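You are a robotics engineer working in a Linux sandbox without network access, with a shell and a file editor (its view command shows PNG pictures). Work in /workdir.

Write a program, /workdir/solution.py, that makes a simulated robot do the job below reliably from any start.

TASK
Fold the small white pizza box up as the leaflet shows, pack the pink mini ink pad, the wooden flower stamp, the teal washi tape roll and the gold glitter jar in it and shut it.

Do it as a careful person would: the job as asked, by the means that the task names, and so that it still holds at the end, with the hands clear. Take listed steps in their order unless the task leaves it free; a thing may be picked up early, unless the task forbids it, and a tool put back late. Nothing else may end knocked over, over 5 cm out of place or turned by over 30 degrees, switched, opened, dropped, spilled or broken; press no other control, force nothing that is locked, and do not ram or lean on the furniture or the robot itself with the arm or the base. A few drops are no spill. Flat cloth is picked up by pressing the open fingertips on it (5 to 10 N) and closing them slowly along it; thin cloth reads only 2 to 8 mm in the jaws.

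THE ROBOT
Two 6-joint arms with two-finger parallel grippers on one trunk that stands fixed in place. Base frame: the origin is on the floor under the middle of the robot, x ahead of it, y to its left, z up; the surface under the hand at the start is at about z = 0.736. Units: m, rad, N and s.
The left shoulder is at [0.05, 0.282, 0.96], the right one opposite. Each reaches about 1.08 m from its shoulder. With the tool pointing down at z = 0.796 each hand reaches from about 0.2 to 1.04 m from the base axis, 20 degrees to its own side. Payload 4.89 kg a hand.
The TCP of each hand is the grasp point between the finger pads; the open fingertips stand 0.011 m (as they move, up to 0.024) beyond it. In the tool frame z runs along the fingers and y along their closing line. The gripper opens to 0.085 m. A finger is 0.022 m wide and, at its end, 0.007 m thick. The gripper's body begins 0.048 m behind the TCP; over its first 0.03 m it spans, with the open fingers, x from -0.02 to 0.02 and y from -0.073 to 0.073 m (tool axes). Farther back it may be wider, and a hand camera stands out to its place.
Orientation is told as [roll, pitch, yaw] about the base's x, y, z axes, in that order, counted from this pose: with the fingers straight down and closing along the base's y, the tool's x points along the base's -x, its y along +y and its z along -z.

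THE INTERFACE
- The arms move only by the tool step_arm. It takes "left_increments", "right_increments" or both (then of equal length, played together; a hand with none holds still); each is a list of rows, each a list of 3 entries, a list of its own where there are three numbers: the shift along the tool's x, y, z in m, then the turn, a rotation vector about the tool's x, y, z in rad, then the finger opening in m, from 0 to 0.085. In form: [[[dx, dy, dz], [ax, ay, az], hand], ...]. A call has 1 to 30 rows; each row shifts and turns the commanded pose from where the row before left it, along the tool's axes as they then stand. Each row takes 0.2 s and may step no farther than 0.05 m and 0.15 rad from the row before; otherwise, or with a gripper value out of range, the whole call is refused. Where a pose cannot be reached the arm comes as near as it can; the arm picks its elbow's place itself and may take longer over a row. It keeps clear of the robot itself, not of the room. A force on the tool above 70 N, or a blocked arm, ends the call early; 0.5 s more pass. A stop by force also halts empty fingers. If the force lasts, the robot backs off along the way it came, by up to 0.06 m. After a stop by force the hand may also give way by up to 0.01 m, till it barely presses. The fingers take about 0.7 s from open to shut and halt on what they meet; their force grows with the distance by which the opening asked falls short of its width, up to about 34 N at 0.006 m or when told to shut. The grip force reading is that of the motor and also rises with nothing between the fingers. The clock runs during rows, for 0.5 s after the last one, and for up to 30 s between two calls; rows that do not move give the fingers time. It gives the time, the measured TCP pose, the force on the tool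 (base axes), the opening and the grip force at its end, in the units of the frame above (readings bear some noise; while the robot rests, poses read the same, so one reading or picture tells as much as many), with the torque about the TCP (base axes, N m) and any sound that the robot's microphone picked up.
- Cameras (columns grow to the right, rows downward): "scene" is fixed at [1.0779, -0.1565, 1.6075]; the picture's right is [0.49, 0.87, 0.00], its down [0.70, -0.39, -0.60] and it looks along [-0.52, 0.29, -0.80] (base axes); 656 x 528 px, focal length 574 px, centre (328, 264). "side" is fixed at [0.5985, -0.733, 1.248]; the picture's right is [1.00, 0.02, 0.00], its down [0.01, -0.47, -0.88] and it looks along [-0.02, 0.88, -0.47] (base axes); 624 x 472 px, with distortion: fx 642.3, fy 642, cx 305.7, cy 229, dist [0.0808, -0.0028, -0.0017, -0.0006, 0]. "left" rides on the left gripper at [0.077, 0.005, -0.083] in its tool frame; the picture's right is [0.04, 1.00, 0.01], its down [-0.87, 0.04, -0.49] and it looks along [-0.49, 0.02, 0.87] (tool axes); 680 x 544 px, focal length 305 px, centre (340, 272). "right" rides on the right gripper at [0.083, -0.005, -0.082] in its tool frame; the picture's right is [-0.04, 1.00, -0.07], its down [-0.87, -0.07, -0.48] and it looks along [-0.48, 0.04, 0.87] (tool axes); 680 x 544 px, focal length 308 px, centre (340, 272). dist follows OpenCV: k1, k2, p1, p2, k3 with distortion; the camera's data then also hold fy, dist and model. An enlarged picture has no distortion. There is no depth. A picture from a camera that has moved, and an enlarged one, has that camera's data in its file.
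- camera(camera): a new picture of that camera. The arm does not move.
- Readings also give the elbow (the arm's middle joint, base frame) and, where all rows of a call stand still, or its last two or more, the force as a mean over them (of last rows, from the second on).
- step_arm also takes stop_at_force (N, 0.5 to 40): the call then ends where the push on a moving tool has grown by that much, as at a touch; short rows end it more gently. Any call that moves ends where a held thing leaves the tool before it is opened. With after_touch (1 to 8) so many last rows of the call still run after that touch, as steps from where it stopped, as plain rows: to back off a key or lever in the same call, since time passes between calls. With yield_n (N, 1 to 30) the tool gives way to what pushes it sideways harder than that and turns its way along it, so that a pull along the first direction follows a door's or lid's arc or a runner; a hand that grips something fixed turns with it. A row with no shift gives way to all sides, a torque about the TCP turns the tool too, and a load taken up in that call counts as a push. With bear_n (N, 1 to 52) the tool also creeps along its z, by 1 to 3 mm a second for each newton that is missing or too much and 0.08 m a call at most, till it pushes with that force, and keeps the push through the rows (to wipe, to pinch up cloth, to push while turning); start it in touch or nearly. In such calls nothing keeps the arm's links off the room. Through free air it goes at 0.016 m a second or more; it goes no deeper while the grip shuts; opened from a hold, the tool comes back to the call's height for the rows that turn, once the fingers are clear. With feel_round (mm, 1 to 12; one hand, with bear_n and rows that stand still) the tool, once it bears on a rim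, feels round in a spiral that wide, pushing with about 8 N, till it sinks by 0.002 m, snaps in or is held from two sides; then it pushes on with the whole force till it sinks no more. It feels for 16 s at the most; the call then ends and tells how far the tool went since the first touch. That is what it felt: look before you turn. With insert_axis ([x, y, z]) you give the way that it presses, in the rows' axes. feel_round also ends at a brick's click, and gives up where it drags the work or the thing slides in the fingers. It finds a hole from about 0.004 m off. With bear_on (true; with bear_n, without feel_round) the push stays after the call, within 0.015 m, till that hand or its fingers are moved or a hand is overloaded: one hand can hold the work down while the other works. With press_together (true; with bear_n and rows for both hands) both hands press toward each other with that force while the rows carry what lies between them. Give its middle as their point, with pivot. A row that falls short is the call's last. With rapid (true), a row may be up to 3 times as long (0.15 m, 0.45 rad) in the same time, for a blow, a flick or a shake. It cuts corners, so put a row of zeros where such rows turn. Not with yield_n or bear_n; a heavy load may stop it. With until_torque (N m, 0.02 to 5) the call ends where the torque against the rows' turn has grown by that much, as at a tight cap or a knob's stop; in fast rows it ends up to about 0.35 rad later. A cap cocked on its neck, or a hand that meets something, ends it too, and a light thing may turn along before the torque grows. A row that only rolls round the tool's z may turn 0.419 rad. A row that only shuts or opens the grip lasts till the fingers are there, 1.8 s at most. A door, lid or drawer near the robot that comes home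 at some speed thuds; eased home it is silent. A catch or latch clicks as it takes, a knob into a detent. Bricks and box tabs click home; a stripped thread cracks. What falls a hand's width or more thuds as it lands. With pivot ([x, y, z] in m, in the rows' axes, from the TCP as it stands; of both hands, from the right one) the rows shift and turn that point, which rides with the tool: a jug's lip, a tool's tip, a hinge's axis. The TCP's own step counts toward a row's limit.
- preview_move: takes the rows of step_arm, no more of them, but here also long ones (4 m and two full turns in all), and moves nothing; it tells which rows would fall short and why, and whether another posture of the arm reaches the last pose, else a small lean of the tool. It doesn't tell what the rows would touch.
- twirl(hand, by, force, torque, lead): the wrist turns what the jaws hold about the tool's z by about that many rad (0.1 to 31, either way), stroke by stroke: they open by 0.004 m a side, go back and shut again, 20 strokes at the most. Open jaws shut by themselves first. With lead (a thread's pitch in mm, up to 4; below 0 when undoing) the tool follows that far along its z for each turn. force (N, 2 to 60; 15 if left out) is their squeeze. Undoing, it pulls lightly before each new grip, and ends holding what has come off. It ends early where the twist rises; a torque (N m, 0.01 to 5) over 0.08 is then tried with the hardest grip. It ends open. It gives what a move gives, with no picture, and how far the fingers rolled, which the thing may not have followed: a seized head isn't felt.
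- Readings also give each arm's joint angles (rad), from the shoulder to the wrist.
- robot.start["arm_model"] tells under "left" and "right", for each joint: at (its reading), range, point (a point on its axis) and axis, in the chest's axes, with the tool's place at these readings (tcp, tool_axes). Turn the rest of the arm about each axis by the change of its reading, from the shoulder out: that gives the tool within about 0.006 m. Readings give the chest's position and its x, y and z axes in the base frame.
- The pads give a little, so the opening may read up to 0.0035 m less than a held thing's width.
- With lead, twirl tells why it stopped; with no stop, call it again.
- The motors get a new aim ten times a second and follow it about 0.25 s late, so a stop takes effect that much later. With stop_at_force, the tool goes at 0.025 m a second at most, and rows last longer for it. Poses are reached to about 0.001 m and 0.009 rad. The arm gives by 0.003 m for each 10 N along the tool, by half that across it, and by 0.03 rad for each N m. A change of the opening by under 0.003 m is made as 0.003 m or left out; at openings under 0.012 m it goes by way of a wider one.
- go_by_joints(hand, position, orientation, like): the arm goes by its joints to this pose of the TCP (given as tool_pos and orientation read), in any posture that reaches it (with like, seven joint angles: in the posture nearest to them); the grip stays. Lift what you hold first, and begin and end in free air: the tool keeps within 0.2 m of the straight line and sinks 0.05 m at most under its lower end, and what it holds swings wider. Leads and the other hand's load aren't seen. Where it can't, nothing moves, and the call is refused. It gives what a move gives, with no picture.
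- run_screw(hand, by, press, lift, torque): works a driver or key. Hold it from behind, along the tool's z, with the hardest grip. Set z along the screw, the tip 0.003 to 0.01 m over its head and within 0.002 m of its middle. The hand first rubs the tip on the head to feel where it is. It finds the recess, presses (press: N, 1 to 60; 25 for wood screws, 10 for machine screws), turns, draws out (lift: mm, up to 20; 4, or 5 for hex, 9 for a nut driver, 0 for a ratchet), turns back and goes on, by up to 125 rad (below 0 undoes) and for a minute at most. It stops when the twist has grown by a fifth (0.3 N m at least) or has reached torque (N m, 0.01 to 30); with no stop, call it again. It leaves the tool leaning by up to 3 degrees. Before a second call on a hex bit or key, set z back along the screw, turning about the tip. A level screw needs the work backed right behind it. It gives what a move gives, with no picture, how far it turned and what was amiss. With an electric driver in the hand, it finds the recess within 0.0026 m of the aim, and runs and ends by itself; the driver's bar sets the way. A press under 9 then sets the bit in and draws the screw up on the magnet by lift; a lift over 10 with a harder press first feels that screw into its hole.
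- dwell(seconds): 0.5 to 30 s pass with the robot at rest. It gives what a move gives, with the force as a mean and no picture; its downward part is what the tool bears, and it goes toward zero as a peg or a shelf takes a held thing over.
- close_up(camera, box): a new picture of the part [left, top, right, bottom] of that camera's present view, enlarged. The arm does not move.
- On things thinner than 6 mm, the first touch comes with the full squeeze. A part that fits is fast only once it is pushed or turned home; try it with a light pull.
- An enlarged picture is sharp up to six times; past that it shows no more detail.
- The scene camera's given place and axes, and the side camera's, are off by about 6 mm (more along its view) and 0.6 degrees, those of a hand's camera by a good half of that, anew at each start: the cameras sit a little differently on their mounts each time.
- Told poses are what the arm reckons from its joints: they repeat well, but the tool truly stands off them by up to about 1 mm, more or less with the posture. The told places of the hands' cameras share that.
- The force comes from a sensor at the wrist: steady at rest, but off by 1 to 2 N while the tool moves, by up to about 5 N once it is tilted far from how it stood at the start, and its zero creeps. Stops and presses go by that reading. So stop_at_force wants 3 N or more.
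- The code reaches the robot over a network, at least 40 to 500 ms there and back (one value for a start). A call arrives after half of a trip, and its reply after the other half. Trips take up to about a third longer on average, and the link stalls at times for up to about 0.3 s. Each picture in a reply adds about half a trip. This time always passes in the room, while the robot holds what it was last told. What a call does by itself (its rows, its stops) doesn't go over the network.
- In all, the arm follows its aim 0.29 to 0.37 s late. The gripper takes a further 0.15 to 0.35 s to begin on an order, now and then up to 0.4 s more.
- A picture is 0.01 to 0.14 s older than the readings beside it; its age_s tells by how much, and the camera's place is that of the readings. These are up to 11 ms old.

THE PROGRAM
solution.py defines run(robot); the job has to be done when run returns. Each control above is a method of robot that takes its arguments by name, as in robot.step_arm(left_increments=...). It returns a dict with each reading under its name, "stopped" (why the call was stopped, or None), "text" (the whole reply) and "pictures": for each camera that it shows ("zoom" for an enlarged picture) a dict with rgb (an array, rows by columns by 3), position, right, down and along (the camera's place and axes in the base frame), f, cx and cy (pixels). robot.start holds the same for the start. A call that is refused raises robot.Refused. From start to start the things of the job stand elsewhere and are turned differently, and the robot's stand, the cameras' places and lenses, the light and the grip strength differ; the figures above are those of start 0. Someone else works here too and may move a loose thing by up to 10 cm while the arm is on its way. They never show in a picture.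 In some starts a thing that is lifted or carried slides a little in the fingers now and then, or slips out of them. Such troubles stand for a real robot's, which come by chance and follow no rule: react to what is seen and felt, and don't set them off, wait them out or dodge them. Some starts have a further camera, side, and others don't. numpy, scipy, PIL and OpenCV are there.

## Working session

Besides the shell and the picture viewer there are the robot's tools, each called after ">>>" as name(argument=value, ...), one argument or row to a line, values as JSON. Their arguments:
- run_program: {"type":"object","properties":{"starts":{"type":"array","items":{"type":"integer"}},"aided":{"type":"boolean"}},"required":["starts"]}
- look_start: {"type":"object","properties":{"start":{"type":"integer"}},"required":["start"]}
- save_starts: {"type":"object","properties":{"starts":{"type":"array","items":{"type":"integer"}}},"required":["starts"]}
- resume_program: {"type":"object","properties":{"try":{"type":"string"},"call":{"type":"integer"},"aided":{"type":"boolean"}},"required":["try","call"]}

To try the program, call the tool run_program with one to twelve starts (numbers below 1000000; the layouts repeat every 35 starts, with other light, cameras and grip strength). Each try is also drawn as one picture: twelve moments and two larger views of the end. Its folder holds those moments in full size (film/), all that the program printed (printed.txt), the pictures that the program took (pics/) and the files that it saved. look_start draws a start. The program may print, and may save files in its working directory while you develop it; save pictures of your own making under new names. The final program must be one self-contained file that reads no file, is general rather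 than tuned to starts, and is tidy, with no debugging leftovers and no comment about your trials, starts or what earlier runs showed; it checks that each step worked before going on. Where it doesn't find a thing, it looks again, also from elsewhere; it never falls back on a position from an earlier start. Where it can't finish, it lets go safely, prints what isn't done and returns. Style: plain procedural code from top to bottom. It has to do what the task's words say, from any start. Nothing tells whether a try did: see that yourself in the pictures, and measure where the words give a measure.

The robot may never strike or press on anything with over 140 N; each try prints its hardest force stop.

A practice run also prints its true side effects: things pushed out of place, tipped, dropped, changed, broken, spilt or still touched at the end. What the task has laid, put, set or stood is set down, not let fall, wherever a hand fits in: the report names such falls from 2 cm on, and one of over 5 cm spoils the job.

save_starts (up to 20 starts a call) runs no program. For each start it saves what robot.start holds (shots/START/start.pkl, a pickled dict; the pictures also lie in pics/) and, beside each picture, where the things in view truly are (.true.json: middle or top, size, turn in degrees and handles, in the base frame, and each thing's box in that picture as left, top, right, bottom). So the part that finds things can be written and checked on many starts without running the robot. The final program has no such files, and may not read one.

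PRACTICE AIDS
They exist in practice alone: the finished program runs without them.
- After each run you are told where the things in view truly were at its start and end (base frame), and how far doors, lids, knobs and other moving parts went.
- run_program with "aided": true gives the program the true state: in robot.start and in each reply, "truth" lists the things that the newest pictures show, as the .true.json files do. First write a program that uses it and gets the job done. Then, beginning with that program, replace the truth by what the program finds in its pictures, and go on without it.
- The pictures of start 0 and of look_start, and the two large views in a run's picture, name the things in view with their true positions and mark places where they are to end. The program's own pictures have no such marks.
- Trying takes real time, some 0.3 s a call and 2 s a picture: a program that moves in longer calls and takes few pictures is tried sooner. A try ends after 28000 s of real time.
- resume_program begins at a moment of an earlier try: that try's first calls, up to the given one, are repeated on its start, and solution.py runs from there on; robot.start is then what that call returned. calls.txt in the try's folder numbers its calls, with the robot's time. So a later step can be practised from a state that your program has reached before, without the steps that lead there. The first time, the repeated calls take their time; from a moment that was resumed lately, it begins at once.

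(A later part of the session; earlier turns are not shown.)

View /workdir/tmp/m0.png

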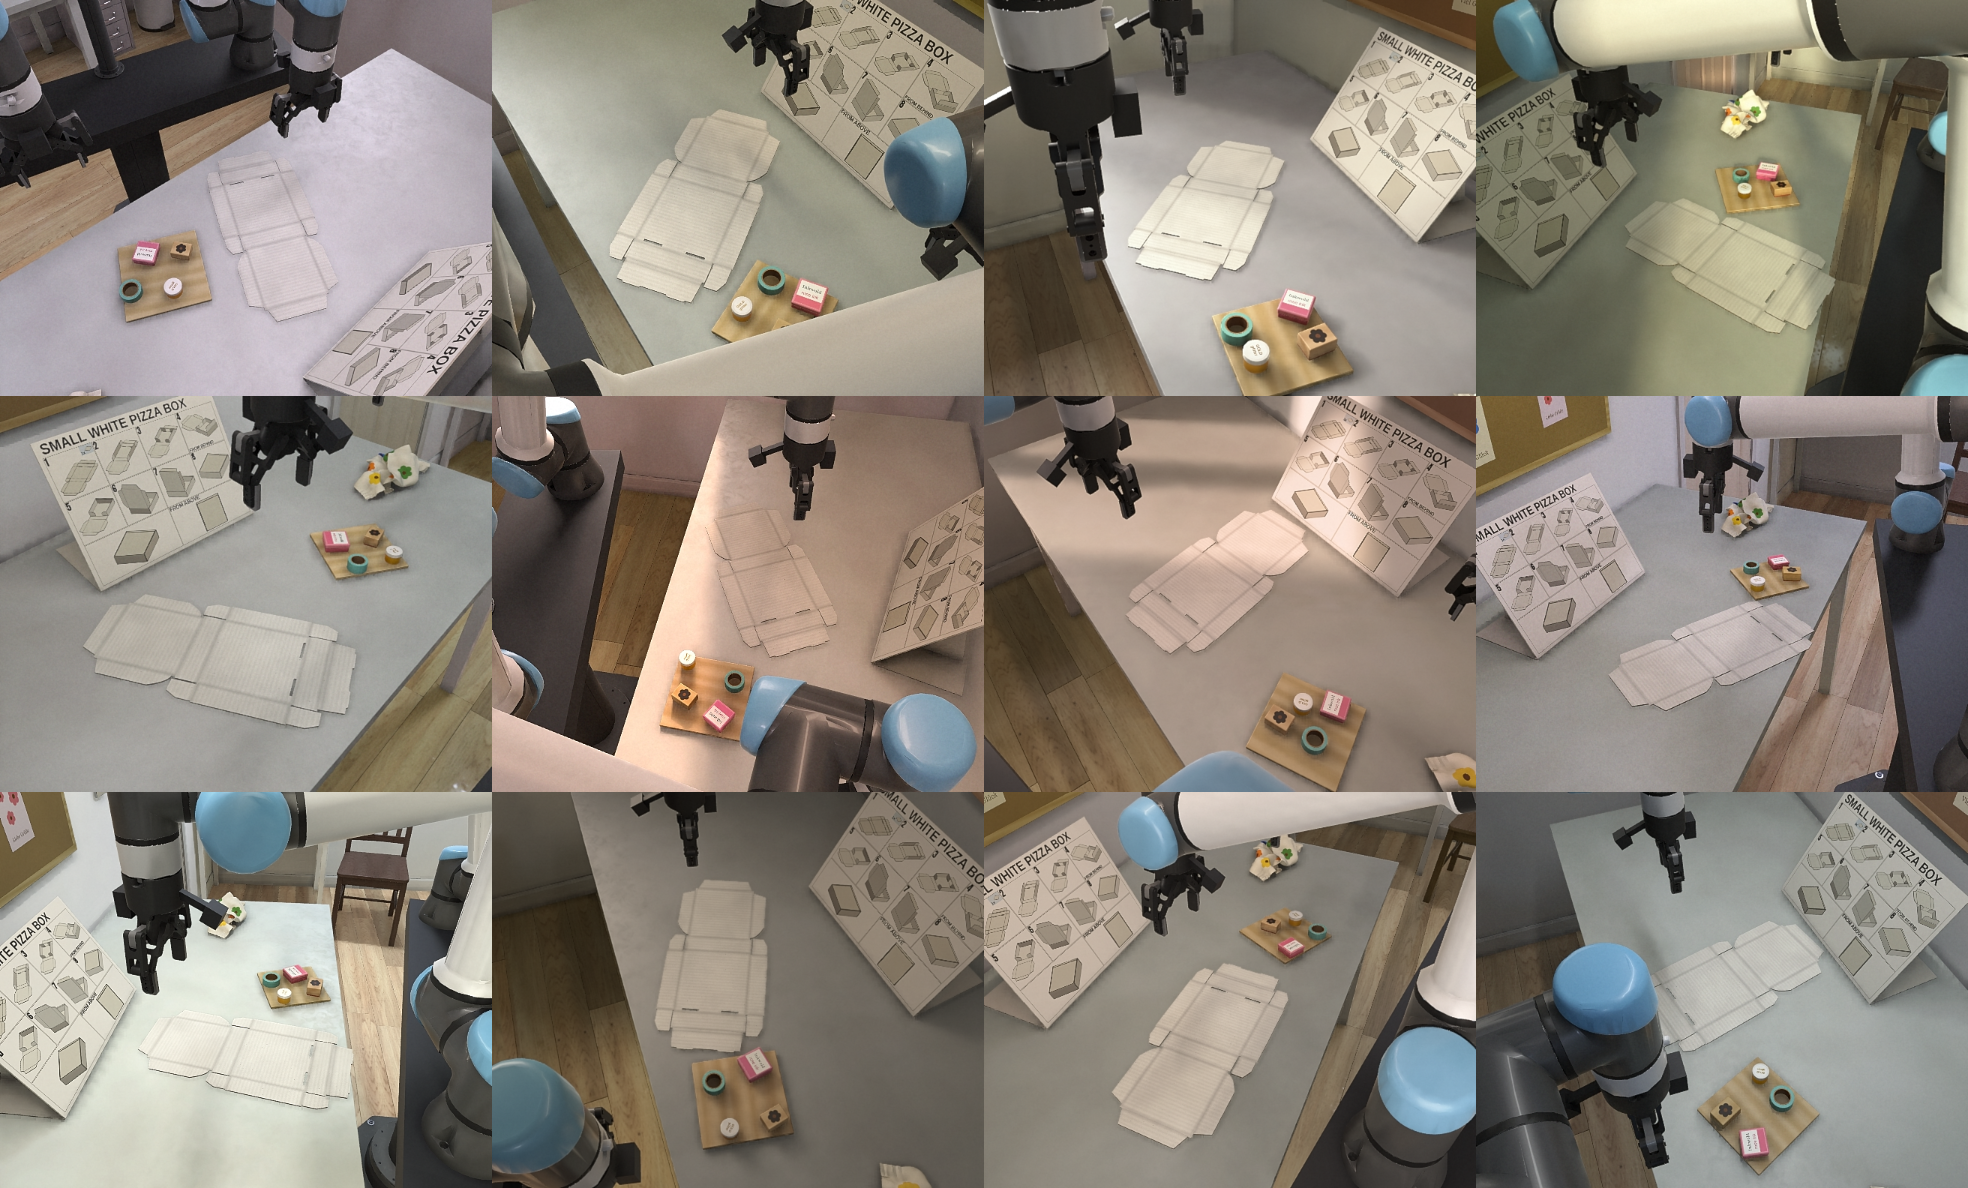

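View /workdir/tmp/m1.png

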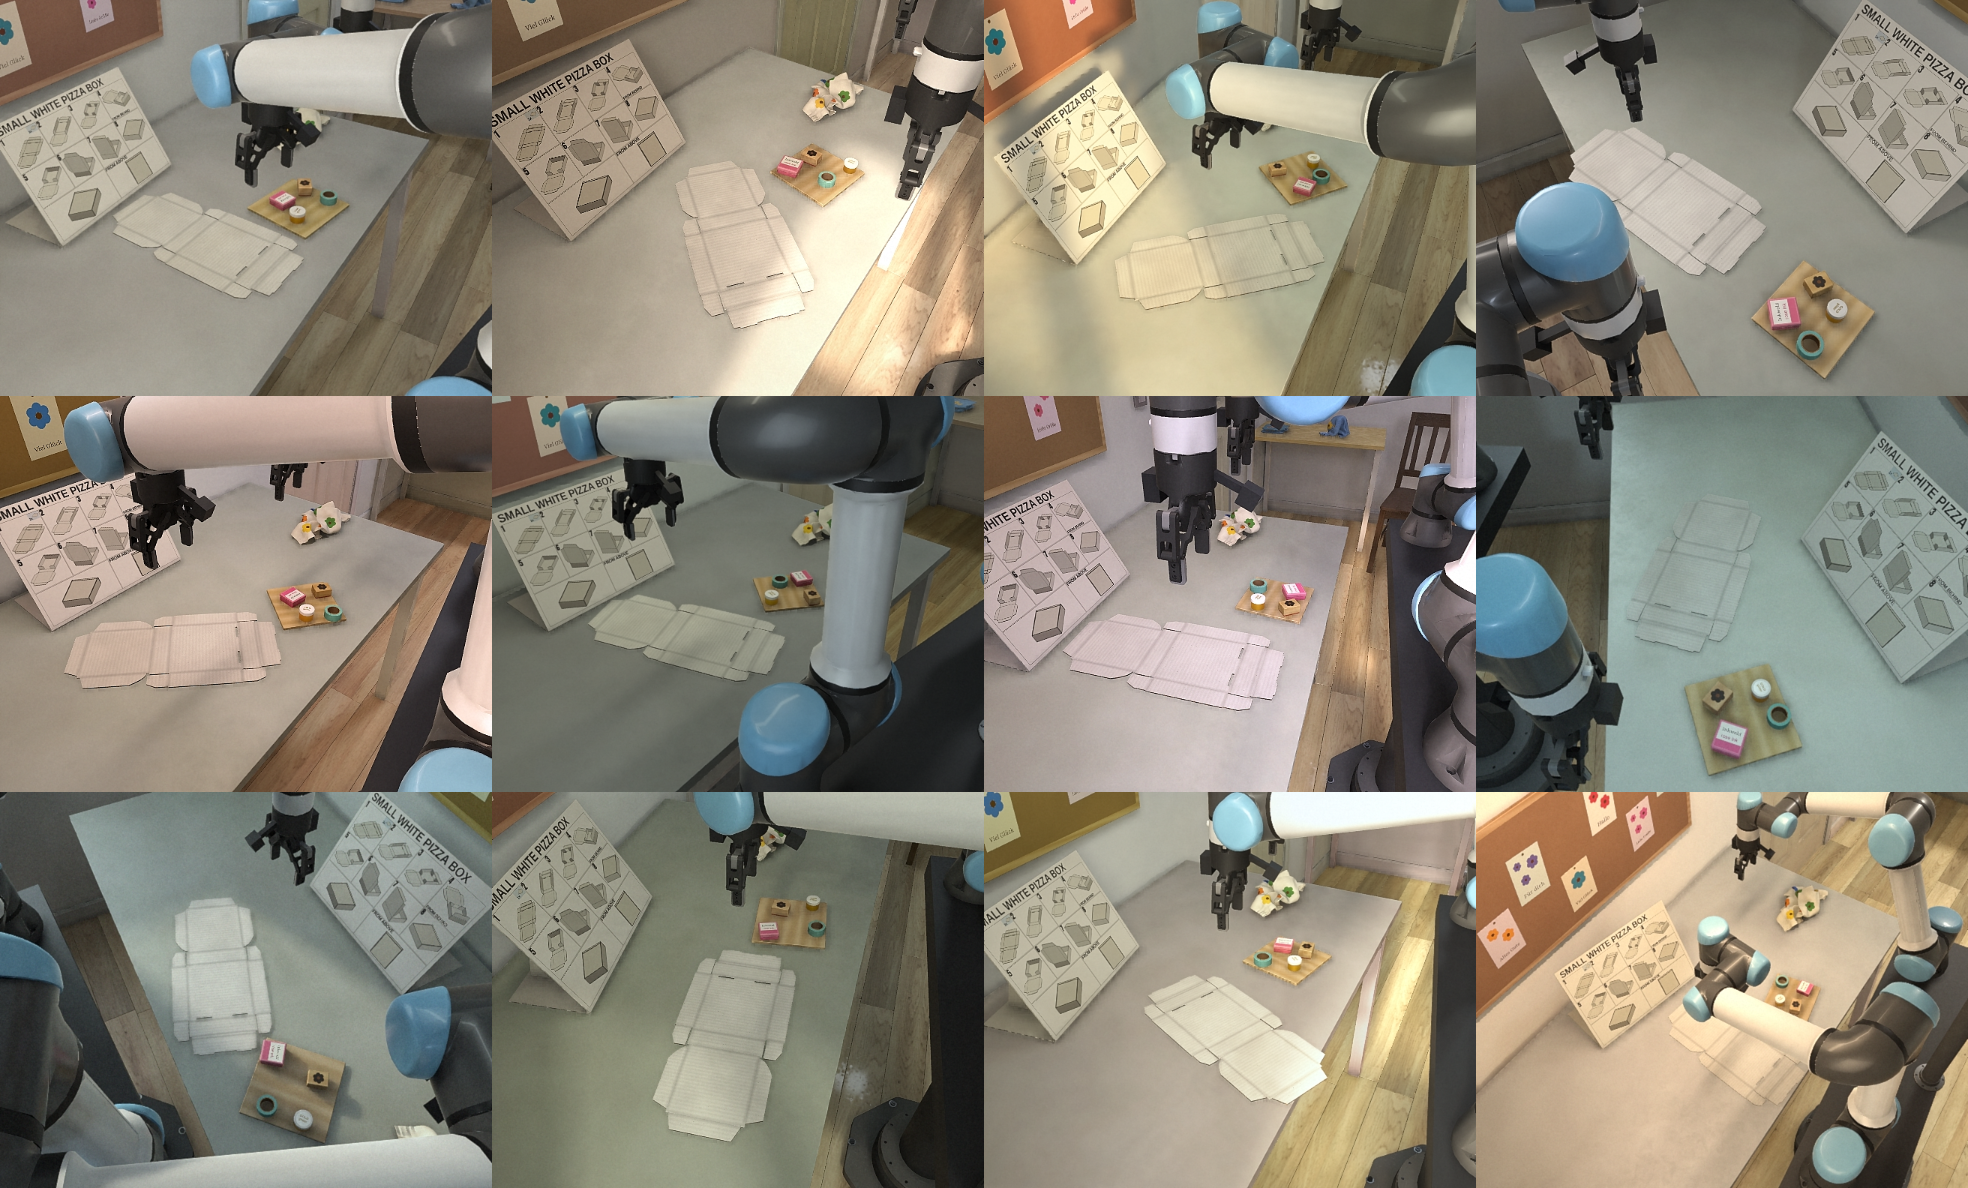

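View /workdir/tmp/m2.png

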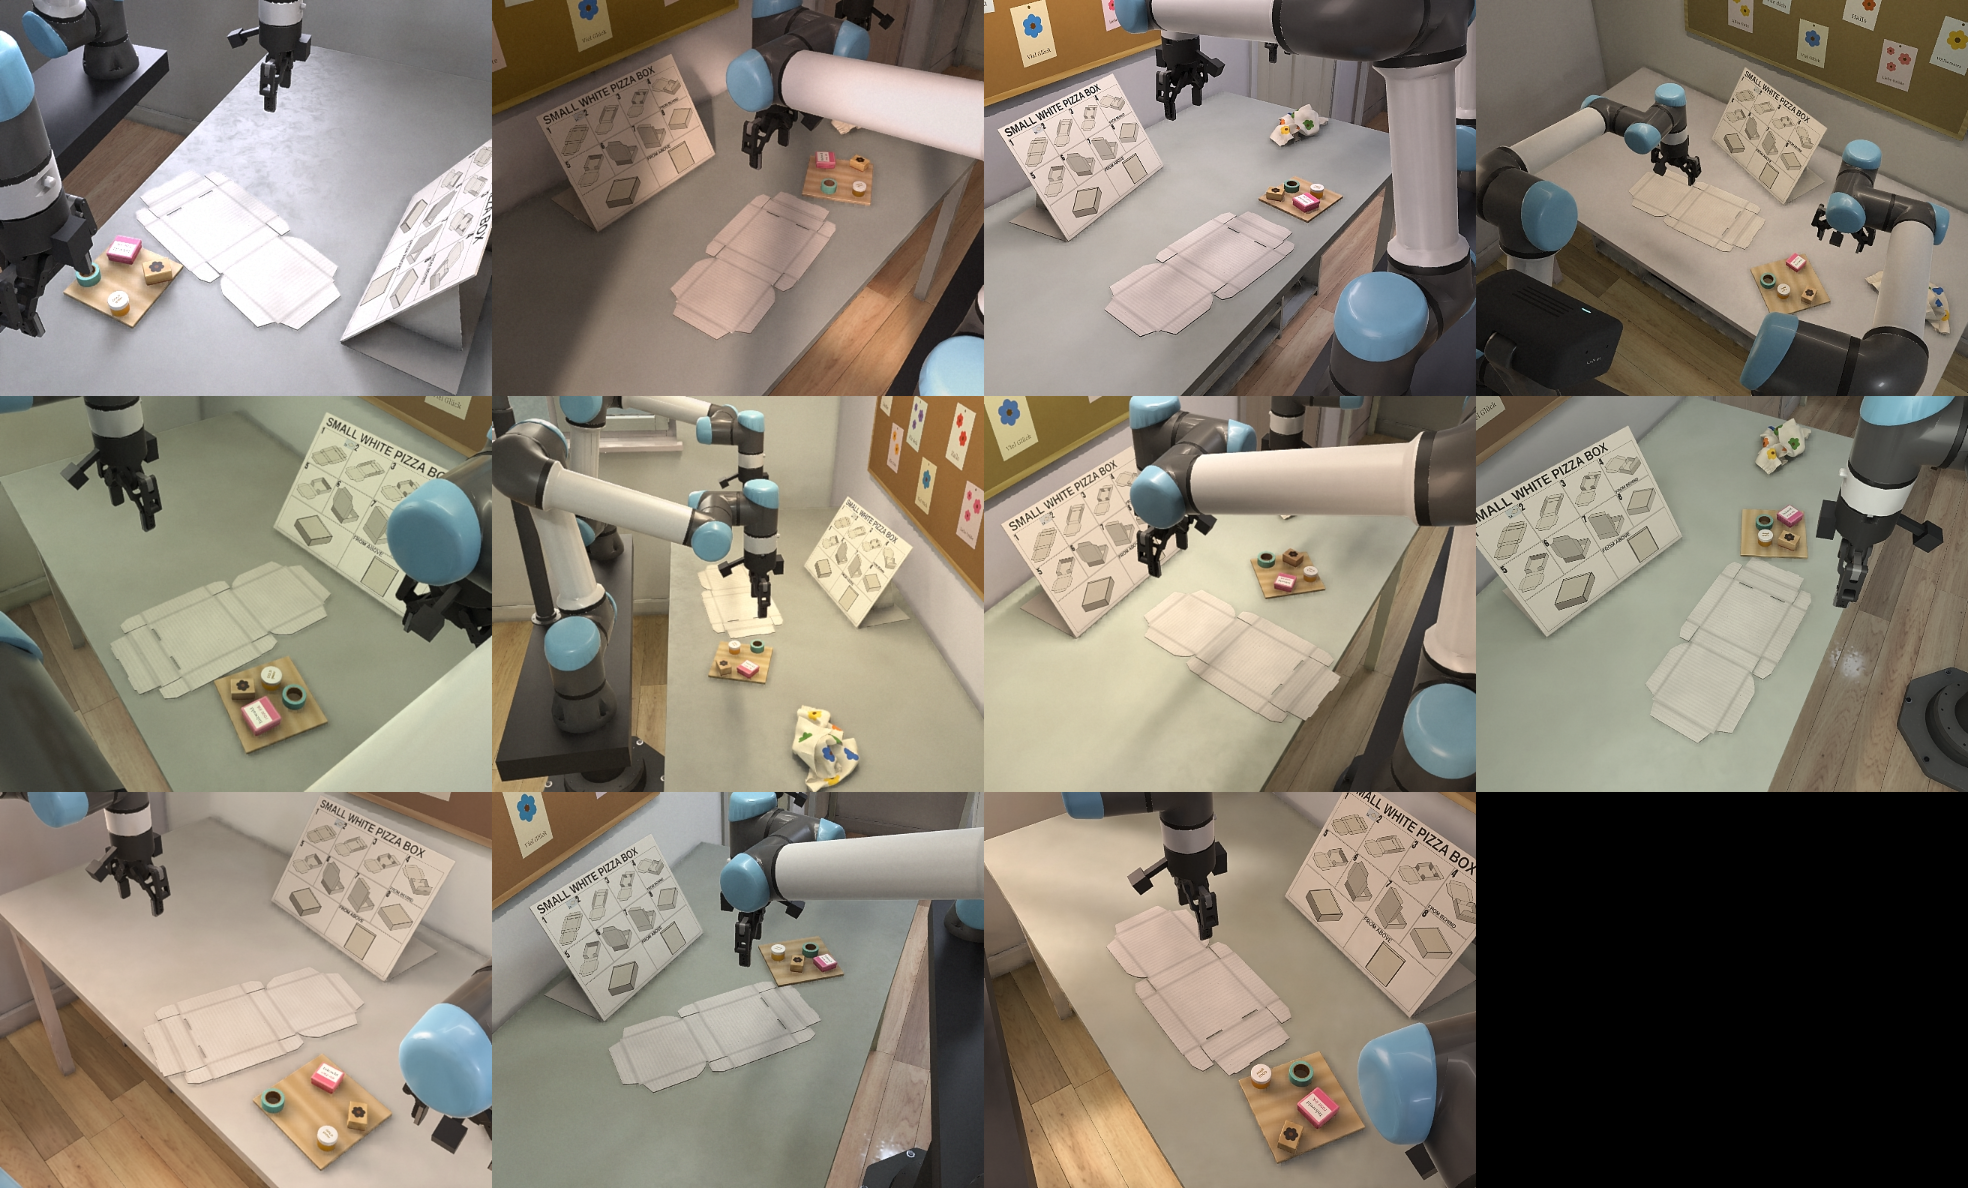

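```bash
cd /workdir && cat > solution.py <<'E'
import numpy as np, json
def run(robot):
    print(json.dumps(robot.start.get('truth')))
    for b in [[40,0,200,128],[160,0,320,128],[70,100,230,228],[180,60,340,188],[70,50,150,114],[130,40,210,104],[180,20,260,84],[220,5,300,69],[100,250,300,410],[290,280,490,440],[290,0,480,160]]:
        r=robot.close_up(camera='scene',box=b)
    print(r['text']); print(r.keys())
    print([m for m in dir(robot) if not m.startswith('_')])
E
```

```text
(no output)
```

>>> run_program(
  starts=[4],
  aided=true,
)

```text
start 4: the program ran to its end; ended at 8 s after 11 calls; force stops 0; side effects: none; picture: runs/003_start4/film.png
truly, at the start (base frame, m): small white pizza box middle [0.543, 0.205, 0.732], turned -58.0 degrees; pink mini ink pad middle [0.665, -0.143, 0.75], turned 140.0 degrees; small white pizza box inside top [0.544, 0.206, 0.734], turned -58.0 degrees; wooden flower stamp middle [0.619, -0.218, 0.751], turned -70.0 degrees; teal washi tape roll middle [0.583, -0.117, 0.75], turned -102.0 degrees; gold glitter jar middle [0.55, -0.195, 0.752], turned -14.0 degrees; small goods board middle [0.625, -0.172, 0.735], turned -118.0 degrees; small white pizza box front wall middle [0.458, 0.151, 0.732], turned to -0.0 degrees (shut 90.0, open 0.0); small white pizza box right side middle [0.595, 0.124, 0.732], turned to 0.0 degrees (shut 90.0, open 0.0); small white pizza box wall top middle [0.438, 0.139, 0.732], turned to 0.0 degrees (shut 90.0, open 0.0); flowered tea towel middle [0.775, -0.498, 0.752], its own corners [[0.741, -0.351, 0.732], [0.825, -0.469, 0.733], [0.728, -0.584, 0.732], [0.794, -0.494, 0.795]], 22% lying open; small white pizza box left side middle [0.491, 0.287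, 0.732], turned to 0.0 degrees (shut 90.0, open 0.0); small white pizza box right front ear middle [0.508, 0.07, 0.732], turned to -0.0 degrees (shut 90.0, open 0.0); small white pizza box inner wall middle [0.419, 0.127, 0.732], turned to 0.0 degrees (shut 90.0, open 0.0); small white pizza box back wall middle [0.628, 0.26, 0.732], turned to -0.0 degrees (shut 90.0, open 0.0); small white pizza box left front ear middle [0.405, 0.231, 0.732], turned to -0.0 degrees (shut 90.0, open 0.0)
truly, at the end (base frame, m): small white pizza box middle [0.543, 0.205, 0.732], turned -58.0 degrees; pink mini ink pad middle [0.665, -0.143, 0.75], turned 140.0 degrees; small white pizza box inside top [0.544, 0.206, 0.734], turned -58.0 degrees; wooden flower stamp middle [0.619, -0.218, 0.751], turned -70.0 degrees; teal washi tape roll middle [0.583, -0.117, 0.75], turned -102.0 degrees; gold glitter jar middle [0.55, -0.195, 0.752], turned -14.0 degrees; small goods board middle [0.625, -0.172, 0.735], turned -118.0 degrees; small white pizza box front wall middle [0.458, 0.151, 0.732], turned to -0.0 degrees (shut 90.0, open 0.0); small white pizza box right side middle [0.595, 0.124, 0.732], turned to 0.0 degrees (shut 90.0, open 0.0); small white pizza box wall top middle [0.438, 0.139, 0.732], turned to 0.0 degrees (shut 90.0, open 0.0); small white pizza box left side middle [0.491, 0.287, 0.732], turned to 0.0 degrees (shut 90.0, open 0.0); flowered tea towel middle [0.775, -0.498, 0.752], its own corners [[0.741, -0.351, 0.732], [0.825, -0.469, 0.733], [0.728, -0.584, 0.732], [0.794, -0.494, 0.795]], 22% lying open; small white pizza box right front ear middle [0.508, 0.07, 0.732], turned to -0.0 degrees (shut 90.0, open 0.0); small white pizza box inner wall middle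 [0.419, 0.127, 0.732], turned to 0.0 degrees (shut 90.0, open 0.0); small white pizza box back wall middle [0.628, 0.26, 0.732], turned to -0.0 degrees (shut 90.0, open 0.0); small white pizza box left front ear middle [0.405, 0.231, 0.732], turned to -0.0 degrees (shut 90.0, open 0.0)
truly, parts that move: small white pizza box front wall turns from 90 (shut) to 0 (open) degrees: -0 at the start, -0 to -0 on the way, -0 at the end; small white pizza box right side turns from 90 (shut) to 0 (open) degrees: 0 at the start, 0 to 0 on the way, 0 at the end; small white pizza box wall top turns from 90 (shut) to 0 (open) degrees: 0 at the start, 0 to 0 on the way, 0 at the end; small white pizza box left side turns from 90 (shut) to 0 (open) degrees: 0 at the start, 0 to 0 on the way, 0 at the end; small white pizza box right front ear turns from 90 (shut) to 0 (open) degrees: -0 at the start, -0 to -0 on the way, -0 at the end; small white pizza box inner wall turns from 90 (shut) to 0 (open) degrees: 0 at the start, 0 to 0 on the way, 0 at the end; small white pizza box back wall turns from 90 (shut) to 0 (open) degrees: -0 at the start, -0 to -0 on the way, -0 at the end; small white pizza box left front ear turns from 90 (shut) to 0 (open) degrees: -0 at the start, -0 to -0 on the way, -0 at the end
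: 0, "foot_top_z": [0.739, 0.76]}, {"name": "gold glitter jar", "centre": [0.55, -0.195, 0.752], "size": [0.034, 0.034, 0.026], "yaw": -14.0, "tilt": 0, "foot_top_z": [0.739, 0.765]}, {"name": "small goods board", "centre": [0.625, -0.172, 0.735], "size": [0.164, 0.164, 0.008], "yaw": -118.0, "tilt": 0, "foot_top_z": [0.731, 0.739]}, {"name": "small white pizza box front wall", "centre": [0.458, 0.151, 0.732], "moves": "turns", "axis": [-0.54, 0.84, 0.0], "pivot": [0.474, 0.162, 0.732], "now": -0.0, "shut_open": [90.0, 0.0]}, {"name": "small white pizza box right side", "centre": [0.595, 0.124, 0.732], "moves": "turns", "axis": [-0.84, -0.54, 0.0], "pivot": [0.584, 0.141, 0.732], "now": 0.0, "shut_open": [90.0, 0.0]}, {"name": "small white pizza box wall top", "centre": [0.438, 0.139, 0.732], "moves": "turns", "axis": [-0.54, 0.84, 0.0], "pivot": [0.441, 0.141, 0.732], "now": 0.0, "shut_open": [90.0, 0.0]}, {"name": "flowered tea towel", "centre": [0.775, -0.498, 0.752], "corners": [[0.741, -0.351, 0.732], [0.743, -0.625, 0.738], [0.854, -0.538, 0.743], [0.805, -0.381, 0.737]], "top_z": 0.811, "own_corners": [[0.741, -0.351, 0.732], [0.825, -0.469, 0.733], [0.728, -0.584, 0.732], [0.794, -0.494, 0.795]], "lies_open": 0.22}, {"name": "small white pizza box left side", "centre": [0.491, 0.287, 0.732], "moves": "turns", "axis": [0.84, 0.54, 0.0], "pivot": [0.502, 0.27, 0.732], "now": 0.0, "shut_open": [90.0, 0.0]}, {"name": "small white pizza box right front ear", "centre": [0.508, 0.07, 0.732], "handles": [[0.491, 0.063, 0.732]], "moves": "turns", "axis": [-0.54, 0.84, 0.0], "pivot": [0.529, 0.082, 0.732], "now": -0.0, "shut_open": [90.0, 0.0]}, {"name": "small white pizza box inner wall", "centre": [0.419, 0.127, 0.732], "handles": [[0.41, 0.121, 0.732]], "moves": "turns",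 "axis": [-0.54, 0.84, 0.0], "pivot": [0.436, 0.137, 0.732], "now": 0.0, "shut_open": [90.0, 0.0]}, {"name": "small white pizza box back wall", "centre": [0.628, 0.26, 0.732], "moves": "turns", "axis": [0.54, -0.84, 0.0], "pivot": [0.612, 0.249, 0.732], "now": -0.0, "shut_open": [90.0, 0.0]}, {"name": "small white pizza box left front ear", "centre": [0.405, 0.231, 0.732], "handles": [[0.394, 0.215, 0.732]], "moves": "turns", "axis": [-0.54, 0.84, 0.0], "pivot": [0.425, 0.245, 0.732], "now": -0.0, "shut_open": [90.0, 0.0]}]
3.30 times; it has an f, cx and cy of its own
dict_keys(['stopped', 'text', '3.30 times; it has an f, cx and cy of its own', 'truth', 'pictures'])
['Refused', 'start']
```

```bash
cd /workdir && ls -R runs | head -60; cat runs/003_start4/calls.txt; python3 -c "
import cv2,glob
for f in sorted(glob.glob('runs/003_start4/pics/*.png')+glob.glob('runs/003_start4/film/*')): print(f,cv2.imread(f).shape if f.endswith('g') else '')"
```

```text
runs:
003_start4

runs/003_start4:
calls.txt
film
film.png
pics
printed.txt
solution.py

runs/003_start4/film:
00_0s.png
01_0s.png
02_0s.png
03_5s.png
04_5s.png
05_5s.png
06_5s.png
07_5s.png
08_5s.png
09_8s.png
10_8s.png
11_8s.png

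runs/003_start4/pics:
000_left.json
000_left.png
000_right.json
000_right.png
000_scene.json
000_scene.png
000_side.json
000_side.png
001_zoom.json
001_zoom.png
002_zoom.json
002_zoom.png
003_zoom.json
003_zoom.png
004_zoom.json
004_zoom.png
005_zoom.json
005_zoom.png
006_zoom.json
006_zoom.png
007_zoom.json
007_zoom.png
008_zoom.json
008_zoom.png
010_zoom.json
010_zoom.png
011_zoom.json
011_zoom.png
012_zoom.json
012_zoom.png
1 0.3 s close_up
2 1.0 s close_up
3 1.7 s close_up
4 2.4 s close_up
5 3.1 s close_up
6 3.8 s close_up
7 4.5 s close_up
8 5.1 s close_up
9 5.8 s close_up
10 6.5 s close_up
11 7.2 s close_up
runs/003_start4/film/00_0s.png (400, 640, 3)
runs/003_start4/film/01_0s.png (400, 640, 3)
runs/003_start4/film/02_0s.png (400, 640, 3)
runs/003_start4/film/03_5s.png (400, 640, 3)
runs/003_start4/film/04_5s.png (400, 640, 3)
runs/003_start4/film/05_5s.png (400, 640, 3)
runs/003_start4/film/06_5s.png (400, 640, 3)
runs/003_start4/film/07_5s.png (400, 640, 3)
runs/003_start4/film/08_5s.png (400, 640, 3)
runs/003_start4/film/09_8s.png (400, 640, 3)
runs/003_start4/film/10_8s.png (400, 640, 3)
runs/003_start4/film/11_8s.png (400, 640, 3)
runs/003_start4/pics/000_left.png (544, 680, 3)
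runs/003_start4/pics/000_right.png (544, 680, 3)
runs/003_start4/pics/000_scene.png (528, 656, 3)
runs/003_start4/pics/000_side.png (472, 624, 3)
runs/003_start4/pics/001_zoom.png (528, 656, 3)
runs/003_start4/pics/002_zoom.png (528, 656, 3)
runs/003_start4/pics/003_zoom.png (528, 656, 3)
runs/003_start4/pics/004_zoom.png (528, 656, 3)
runs/003_start4/pics/005_zoom.png (528, 656, 3)
runs/003_start4/pics/006_zoom.png (528, 656, 3)
runs/003_start4/pics/007_zoom.png (528, 656, 3)
runs/003_start4/pics/008_zoom.png (528, 656, 3)
runs/003_start4/pics/010_zoom.png (528, 656, 3)
runs/003_start4/pics/011_zoom.png (528, 656, 3)
runs/003_start4/pics/012_zoom.png (528, 656, 3)
```

View /workdir/runs/003_start4/film.png

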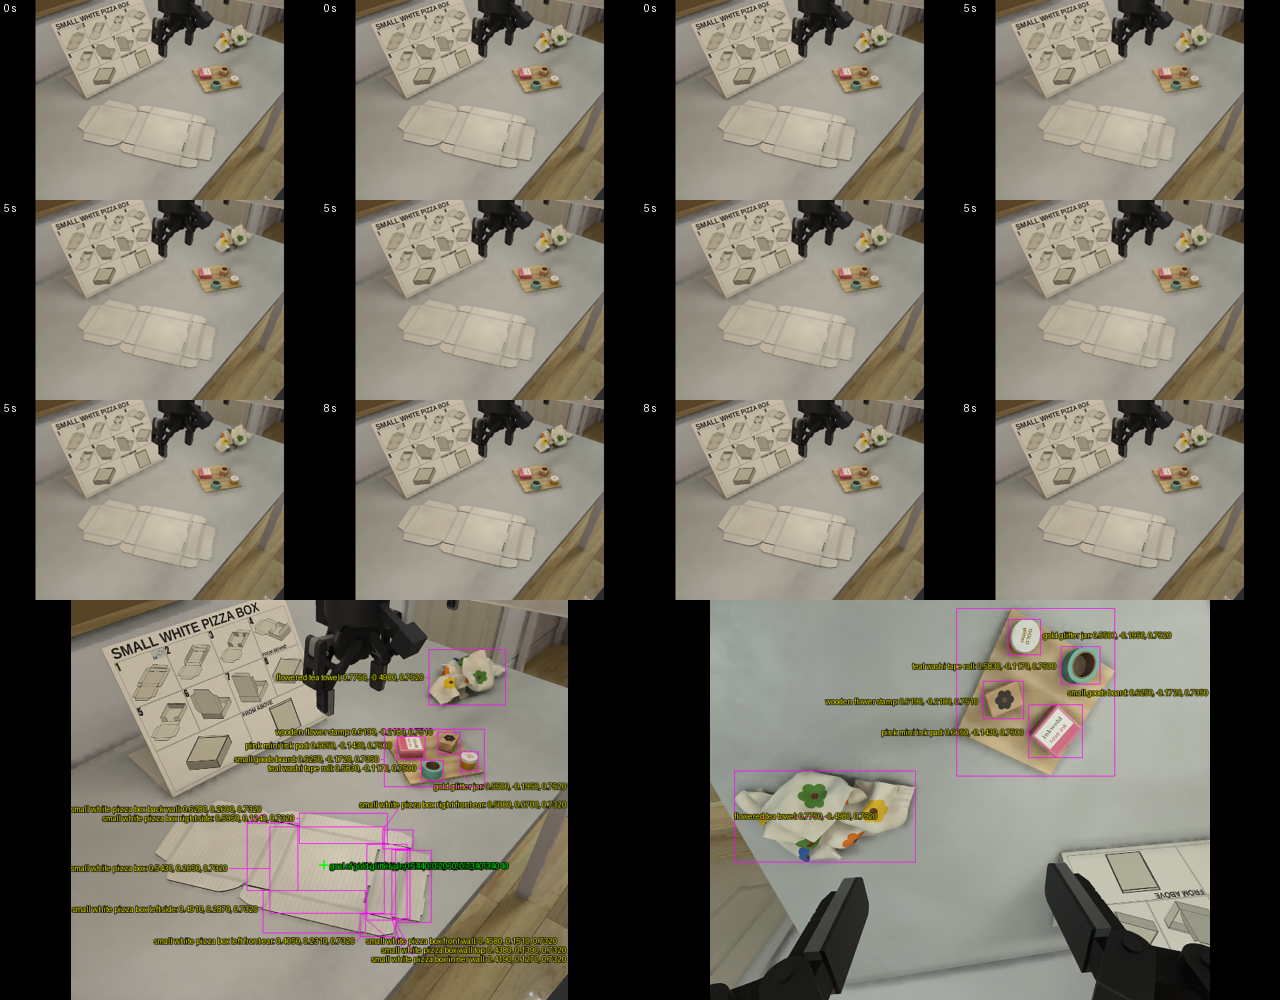

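```bash
cd /workdir && cat > mont.py <<'E'
import sys,cv2,numpy as np
out=sys.argv[1]; cols=int(sys.argv[2]); w=int(sys.argv[3]); fs=sys.argv[4:]
ims=[]
for f in fs:
    im=cv2.imread(f); h=int(w*0.8)
    s=min(w/im.shape[1],h/im.shape[0]); im=cv2.resize(im,None,fx=s,fy=s,interpolation=cv2.INTER_AREA)
    c=np.zeros((h,w,3),np.uint8); c[:im.shape[0],:im.shape[1]]=im[:h,:w]
    cv2.putText(c,'/'.join(f.split('/')[-3::2])[-30:],(3,14),0,0.45,(0,255,255),1); ims.append(c)
while len(ims)%cols: ims.append(np.zeros_like(ims[0]))
cv2.imwrite(out,np.vstack([np.hstack(ims[i:i+cols]) for i in range(0,len(ims),cols)]))
E
python3 mont.py tmp/a.png 3 656 runs/003_start4/pics/0{01,02,03,04,05,07}_zoom.png
```

```text
(no output)
```

View /workdir/tmp/a.png

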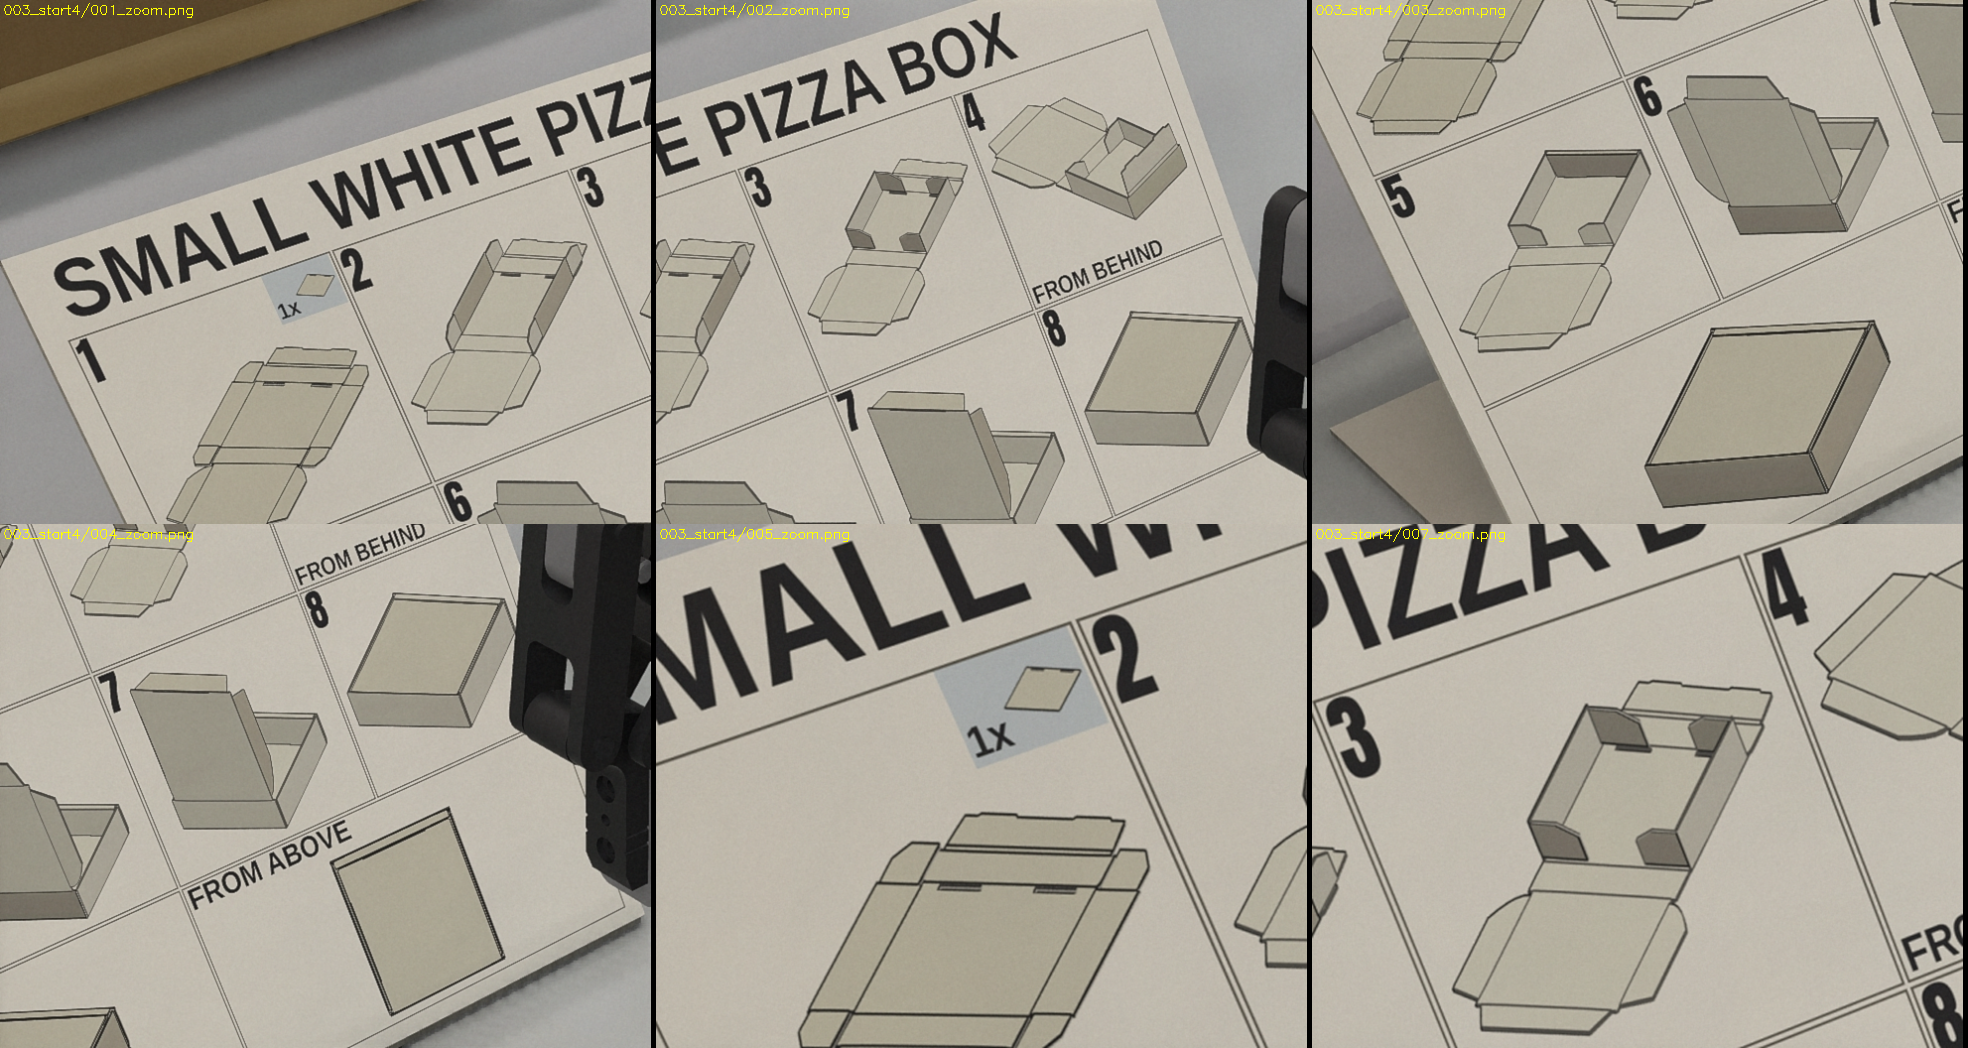

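```bash
cd /workdir && cat > tmp/geo.py <<'E'
import json,pickle,glob
import numpy as np, cv2, collections
np.set_printoptions(precision=4,suppress=True)
acc=collections.defaultdict(list)
for s in range(35):
    T={}
    for f in glob.glob(f'shots/{s}/pics/*.true.json'):
        for t in json.load(open(f))['things']: T[t['name']]=t
    b=T['small white pizza box']; a=np.radians(b['yaw']); R=np.array([[np.cos(a),-np.sin(a),0],[np.sin(a),np.cos(a),0],[0,0,1]]); c=np.array(b['centre'])
    for n,t in T.items():
        if 'pivot' in t:
            acc[n[22:]].append(np.r_[(np.array(t['centre'])-c)@R,(np.array(t['pivot'])-c)@R,np.array(t['axis'])@R,(np.array(t.get('handles',[c])[0])-c)@R])
    print(s,b['centre'][:2],b['yaw'],[(n[:11],T[n]['centre'][:2],T[n].get('size'),T[n].get('yaw')) for n in ['small goods board','pizza box leaflet','flowered tea towel'] if n in T])
for n,v in acc.items():
    m=np.mean(v,0); print(n,len(v),'c',m[:3]*1000,'p',m[3:6]*1000,'ax',m[6:9].round(),'h',m[9:]*1000)
E
python3 tmp/geo.py; python3 mont.py tmp/a.png 3 656 runs/003_start4/pics/0{10,11,12}_zoom.png
```

```text
0 [0.529, 0.179] -103.0 []
1 [0.42, 0.078] -52.0 [('pizza box l', [0.845, 0.107], [0.42, 0.193, 0.265], -86.0), ('flowered te', [0.61, -0.492], None, None)]
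2 [0.707, 0.189] -33.0 []
3 [0.398, 0.11] -98.0 [('small goods', [0.491, -0.152], [0.184, 0.184, 0.008], 126.0), ('pizza box l', [0.876, 0.154], [0.42, 0.193, 0.265], -84.0), ('flowered te', [0.671, -0.497], None, None)]
4 [0.543, 0.205] -58.0 [('small goods', [0.625, -0.172], [0.164, 0.164, 0.008], -118.0), ('flowered te', [0.775, -0.498], None, None)]
5 [0.58, 0.083] 16.0 [('flowered te', [0.568, -0.588], None, None)]
6 [0.672, 0.204] -92.0 [('small goods', [0.56, -0.164], [0.17, 0.17, 0.008], 104.0), ('flowered te', [0.632, -0.501], None, None)]
7 [0.496, 0.044] -46.0 [('flowered te', [0.567, -0.608], None, None)]
8 [0.429, 0.288] -88.0 [('small goods', [0.451, 0.015], [0.161, 0.161, 0.008], 120.0)]
9 [0.734, 0.166] -11.0 []
10 [0.47, 0.283] 10.0 [('small goods', [0.501, -0.053], [0.171, 0.171, 0.008], -16.0)]
11 [0.709, 0.18] -74.0 []
12 [0.685, 0.156] -81.0 [('small goods', [0.669, -0.083], [0.183, 0.183, 0.008], -88.0), ('flowered te', [0.939, -0.411], None, None)]
13 [0.782, 0.181] -140.0 [('small goods', [0.708, -0.132], [0.173, 0.173, 0.008], -113.0), ('flowered te', [0.761, -0.5], None, None)]
14 [0.58, 0.189] -37.0 [('small goods', [0.633, -0.134], [0.178, 0.178, 0.008], -27.0)]
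15 [0.668, 0.178] 35.0 []
16 [0.592, 0.159] -52.0 [('small goods', [0.468, -0.102], [0.162, 0.162, 0.008], -135.0)]
17 [0.531, 0.182] -62.0 [('small goods', [0.555, -0.1], [0.158, 0.158, 0.008], 150.0), ('flowered te', [0.75, -0.457], None, None)]
18 [0.553, 0.279] -89.0 [('small goods', [0.449, -0.002], [0.168, 0.168, 0.008], 85.0)]
19 [0.662, 0.162] -12.0 [('small goods', [0.788, -0.145], [0.174, 0.174, 0.008], 111.0)]
20 [0.438, 0.025] -24.0 [('pizza box l', [0.915, -0.011], [0.42, 0.193, 0.265], -93.0), ('flowered te', [0.592, -0.595], None, None)]
21 [0.569, 0.075] 2.0 [('small goods', [0.503, -0.228], [0.18, 0.18, 0.008], -85.0)]
22 [0.645, 0.168] 57.0 [('small goods', [0.536, -0.124], [0.171, 0.171, 0.008], 159.0), ('flowered te', [0.653, -0.485], None, None)]
23 [0.422, 0.167] -101.0 [('flowered te', [0.556, -0.515], None, None)]
24 [0.532, 0.011] -118.0 [('flowered te', [0.646, -0.608], None, None)]
25 [0.556, 0.129] 3.0 [('small goods', [0.536, -0.166], [0.176, 0.176, 0.008], -157.0), ('flowered te', [0.637, -0.512], None, None)]
26 [0.492, 0.142] -9.0 [('flowered te', [0.65, -0.555], None, None)]
27 [0.823, 0.204] -5.0 []
28 [0.621, 0.126] -99.0 [('flowered te', [0.693, -0.531], None, None)]
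29 [0.516, 0.069] 4.0 [('small goods', [0.472, -0.22], [0.16, 0.16, 0.009], 160.0)]
30 [0.439, 0.216] -101.0 [('small goods', [0.502, -0.087], [0.158, 0.158, 0.007], -140.0)]
31 [0.804, 0.173] -17.0 [('small goods', [0.786, -0.101], [0.172, 0.172, 0.008], 100.0)]
32 [0.736, 0.159] -115.0 [('small goods', [0.697, -0.107], [0.182, 0.182, 0.008], -101.0)]
33 [0.579, 0.035] -50.0 []
34 [0.558, 0.164] 11.0 []
left side 32 c [-96.2041  -0.0446   0.    ] p [-76.4738   0.0436   0.    ] ax [-0.  1.  0.] h [0. 0. 0.]
left back ear 30 c [-95.8176 100.4237   0.    ] p [-96.7285  78.1648   0.    ] ax [1. 0. 0.] h [-87.8887 116.618    0.    ]
back wall 32 c [ -0.0477 101.243    0.    ] p [ 0.0008 81.6001  0.    ] ax [1. 0. 0.] h [0. 0. 0.]
left front ear 19 c [ -95.8968 -102.3877    0.    ] p [-96.7734 -78.3786   0.    ] ax [-1. -0.  0.] h [ -87.7355 -120.8015    0.    ]
front wall 27 c [  -0.0244 -101.2332    0.    ] p [  0.0301 -81.6636   0.    ] ax [-1. -0.  0.] h [0. 0. 0.]
wall top 20 c [  -0.0033 -124.1338    0.    ] p [   0.0562 -120.6868    0.    ] ax [-1. -0.  0.] h [0. 0. 0.]
right side 31 c [96.2287  0.0699  0.    ] p [76.4696  0.0884  0.    ] ax [ 0. -1.  0.] h [0. 0. 0.]
left lid wing 21 c [-86.7254 199.7793   0.    ] p [-72.1977 197.2685   0.    ] ax [0. 1. 0.] h [-95.2053 208.1238   0.    ]
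right back ear 21 c [ 95.8892 100.5026   0.    ] p [96.7714 78.1928  0.    ] ax [ 1. -0.  0.] h [ 91.7416 116.7372   0.    ]
lid 22 c [ -0.0308 197.1975   0.    ] p [ -0.0191 120.6482   0.    ] ax [ 1. -0.  0.] h [0. 0. 0.]
right lid wing 14 c [ 87.2124 199.7122   0.    ] p [ 72.5102 197.3389   0.    ] ax [-0. -1.  0.] h [ 95.4885 208.2357   0.    ]
lid flap 9 c [ -0.3725 288.7391   0.    ] p [ -0.2731 273.6426   0.    ] ax [ 1. -0.  0.] h [ -0.4237 296.6324   0.    ]
right front ear 16 c [  95.9275 -102.4702    0.    ] p [ 96.7801 -78.1916   0.    ] ax [-1.  0.  0.] h [  91.651  -120.6167    0.    ]
inner wall 17 c [  -0.0964 -146.9509    0.    ] p [   0.0411 -127.2665    0.    ] ax [-1. -0.  0.] h [  -0.082  -157.7506    0.    ]
```

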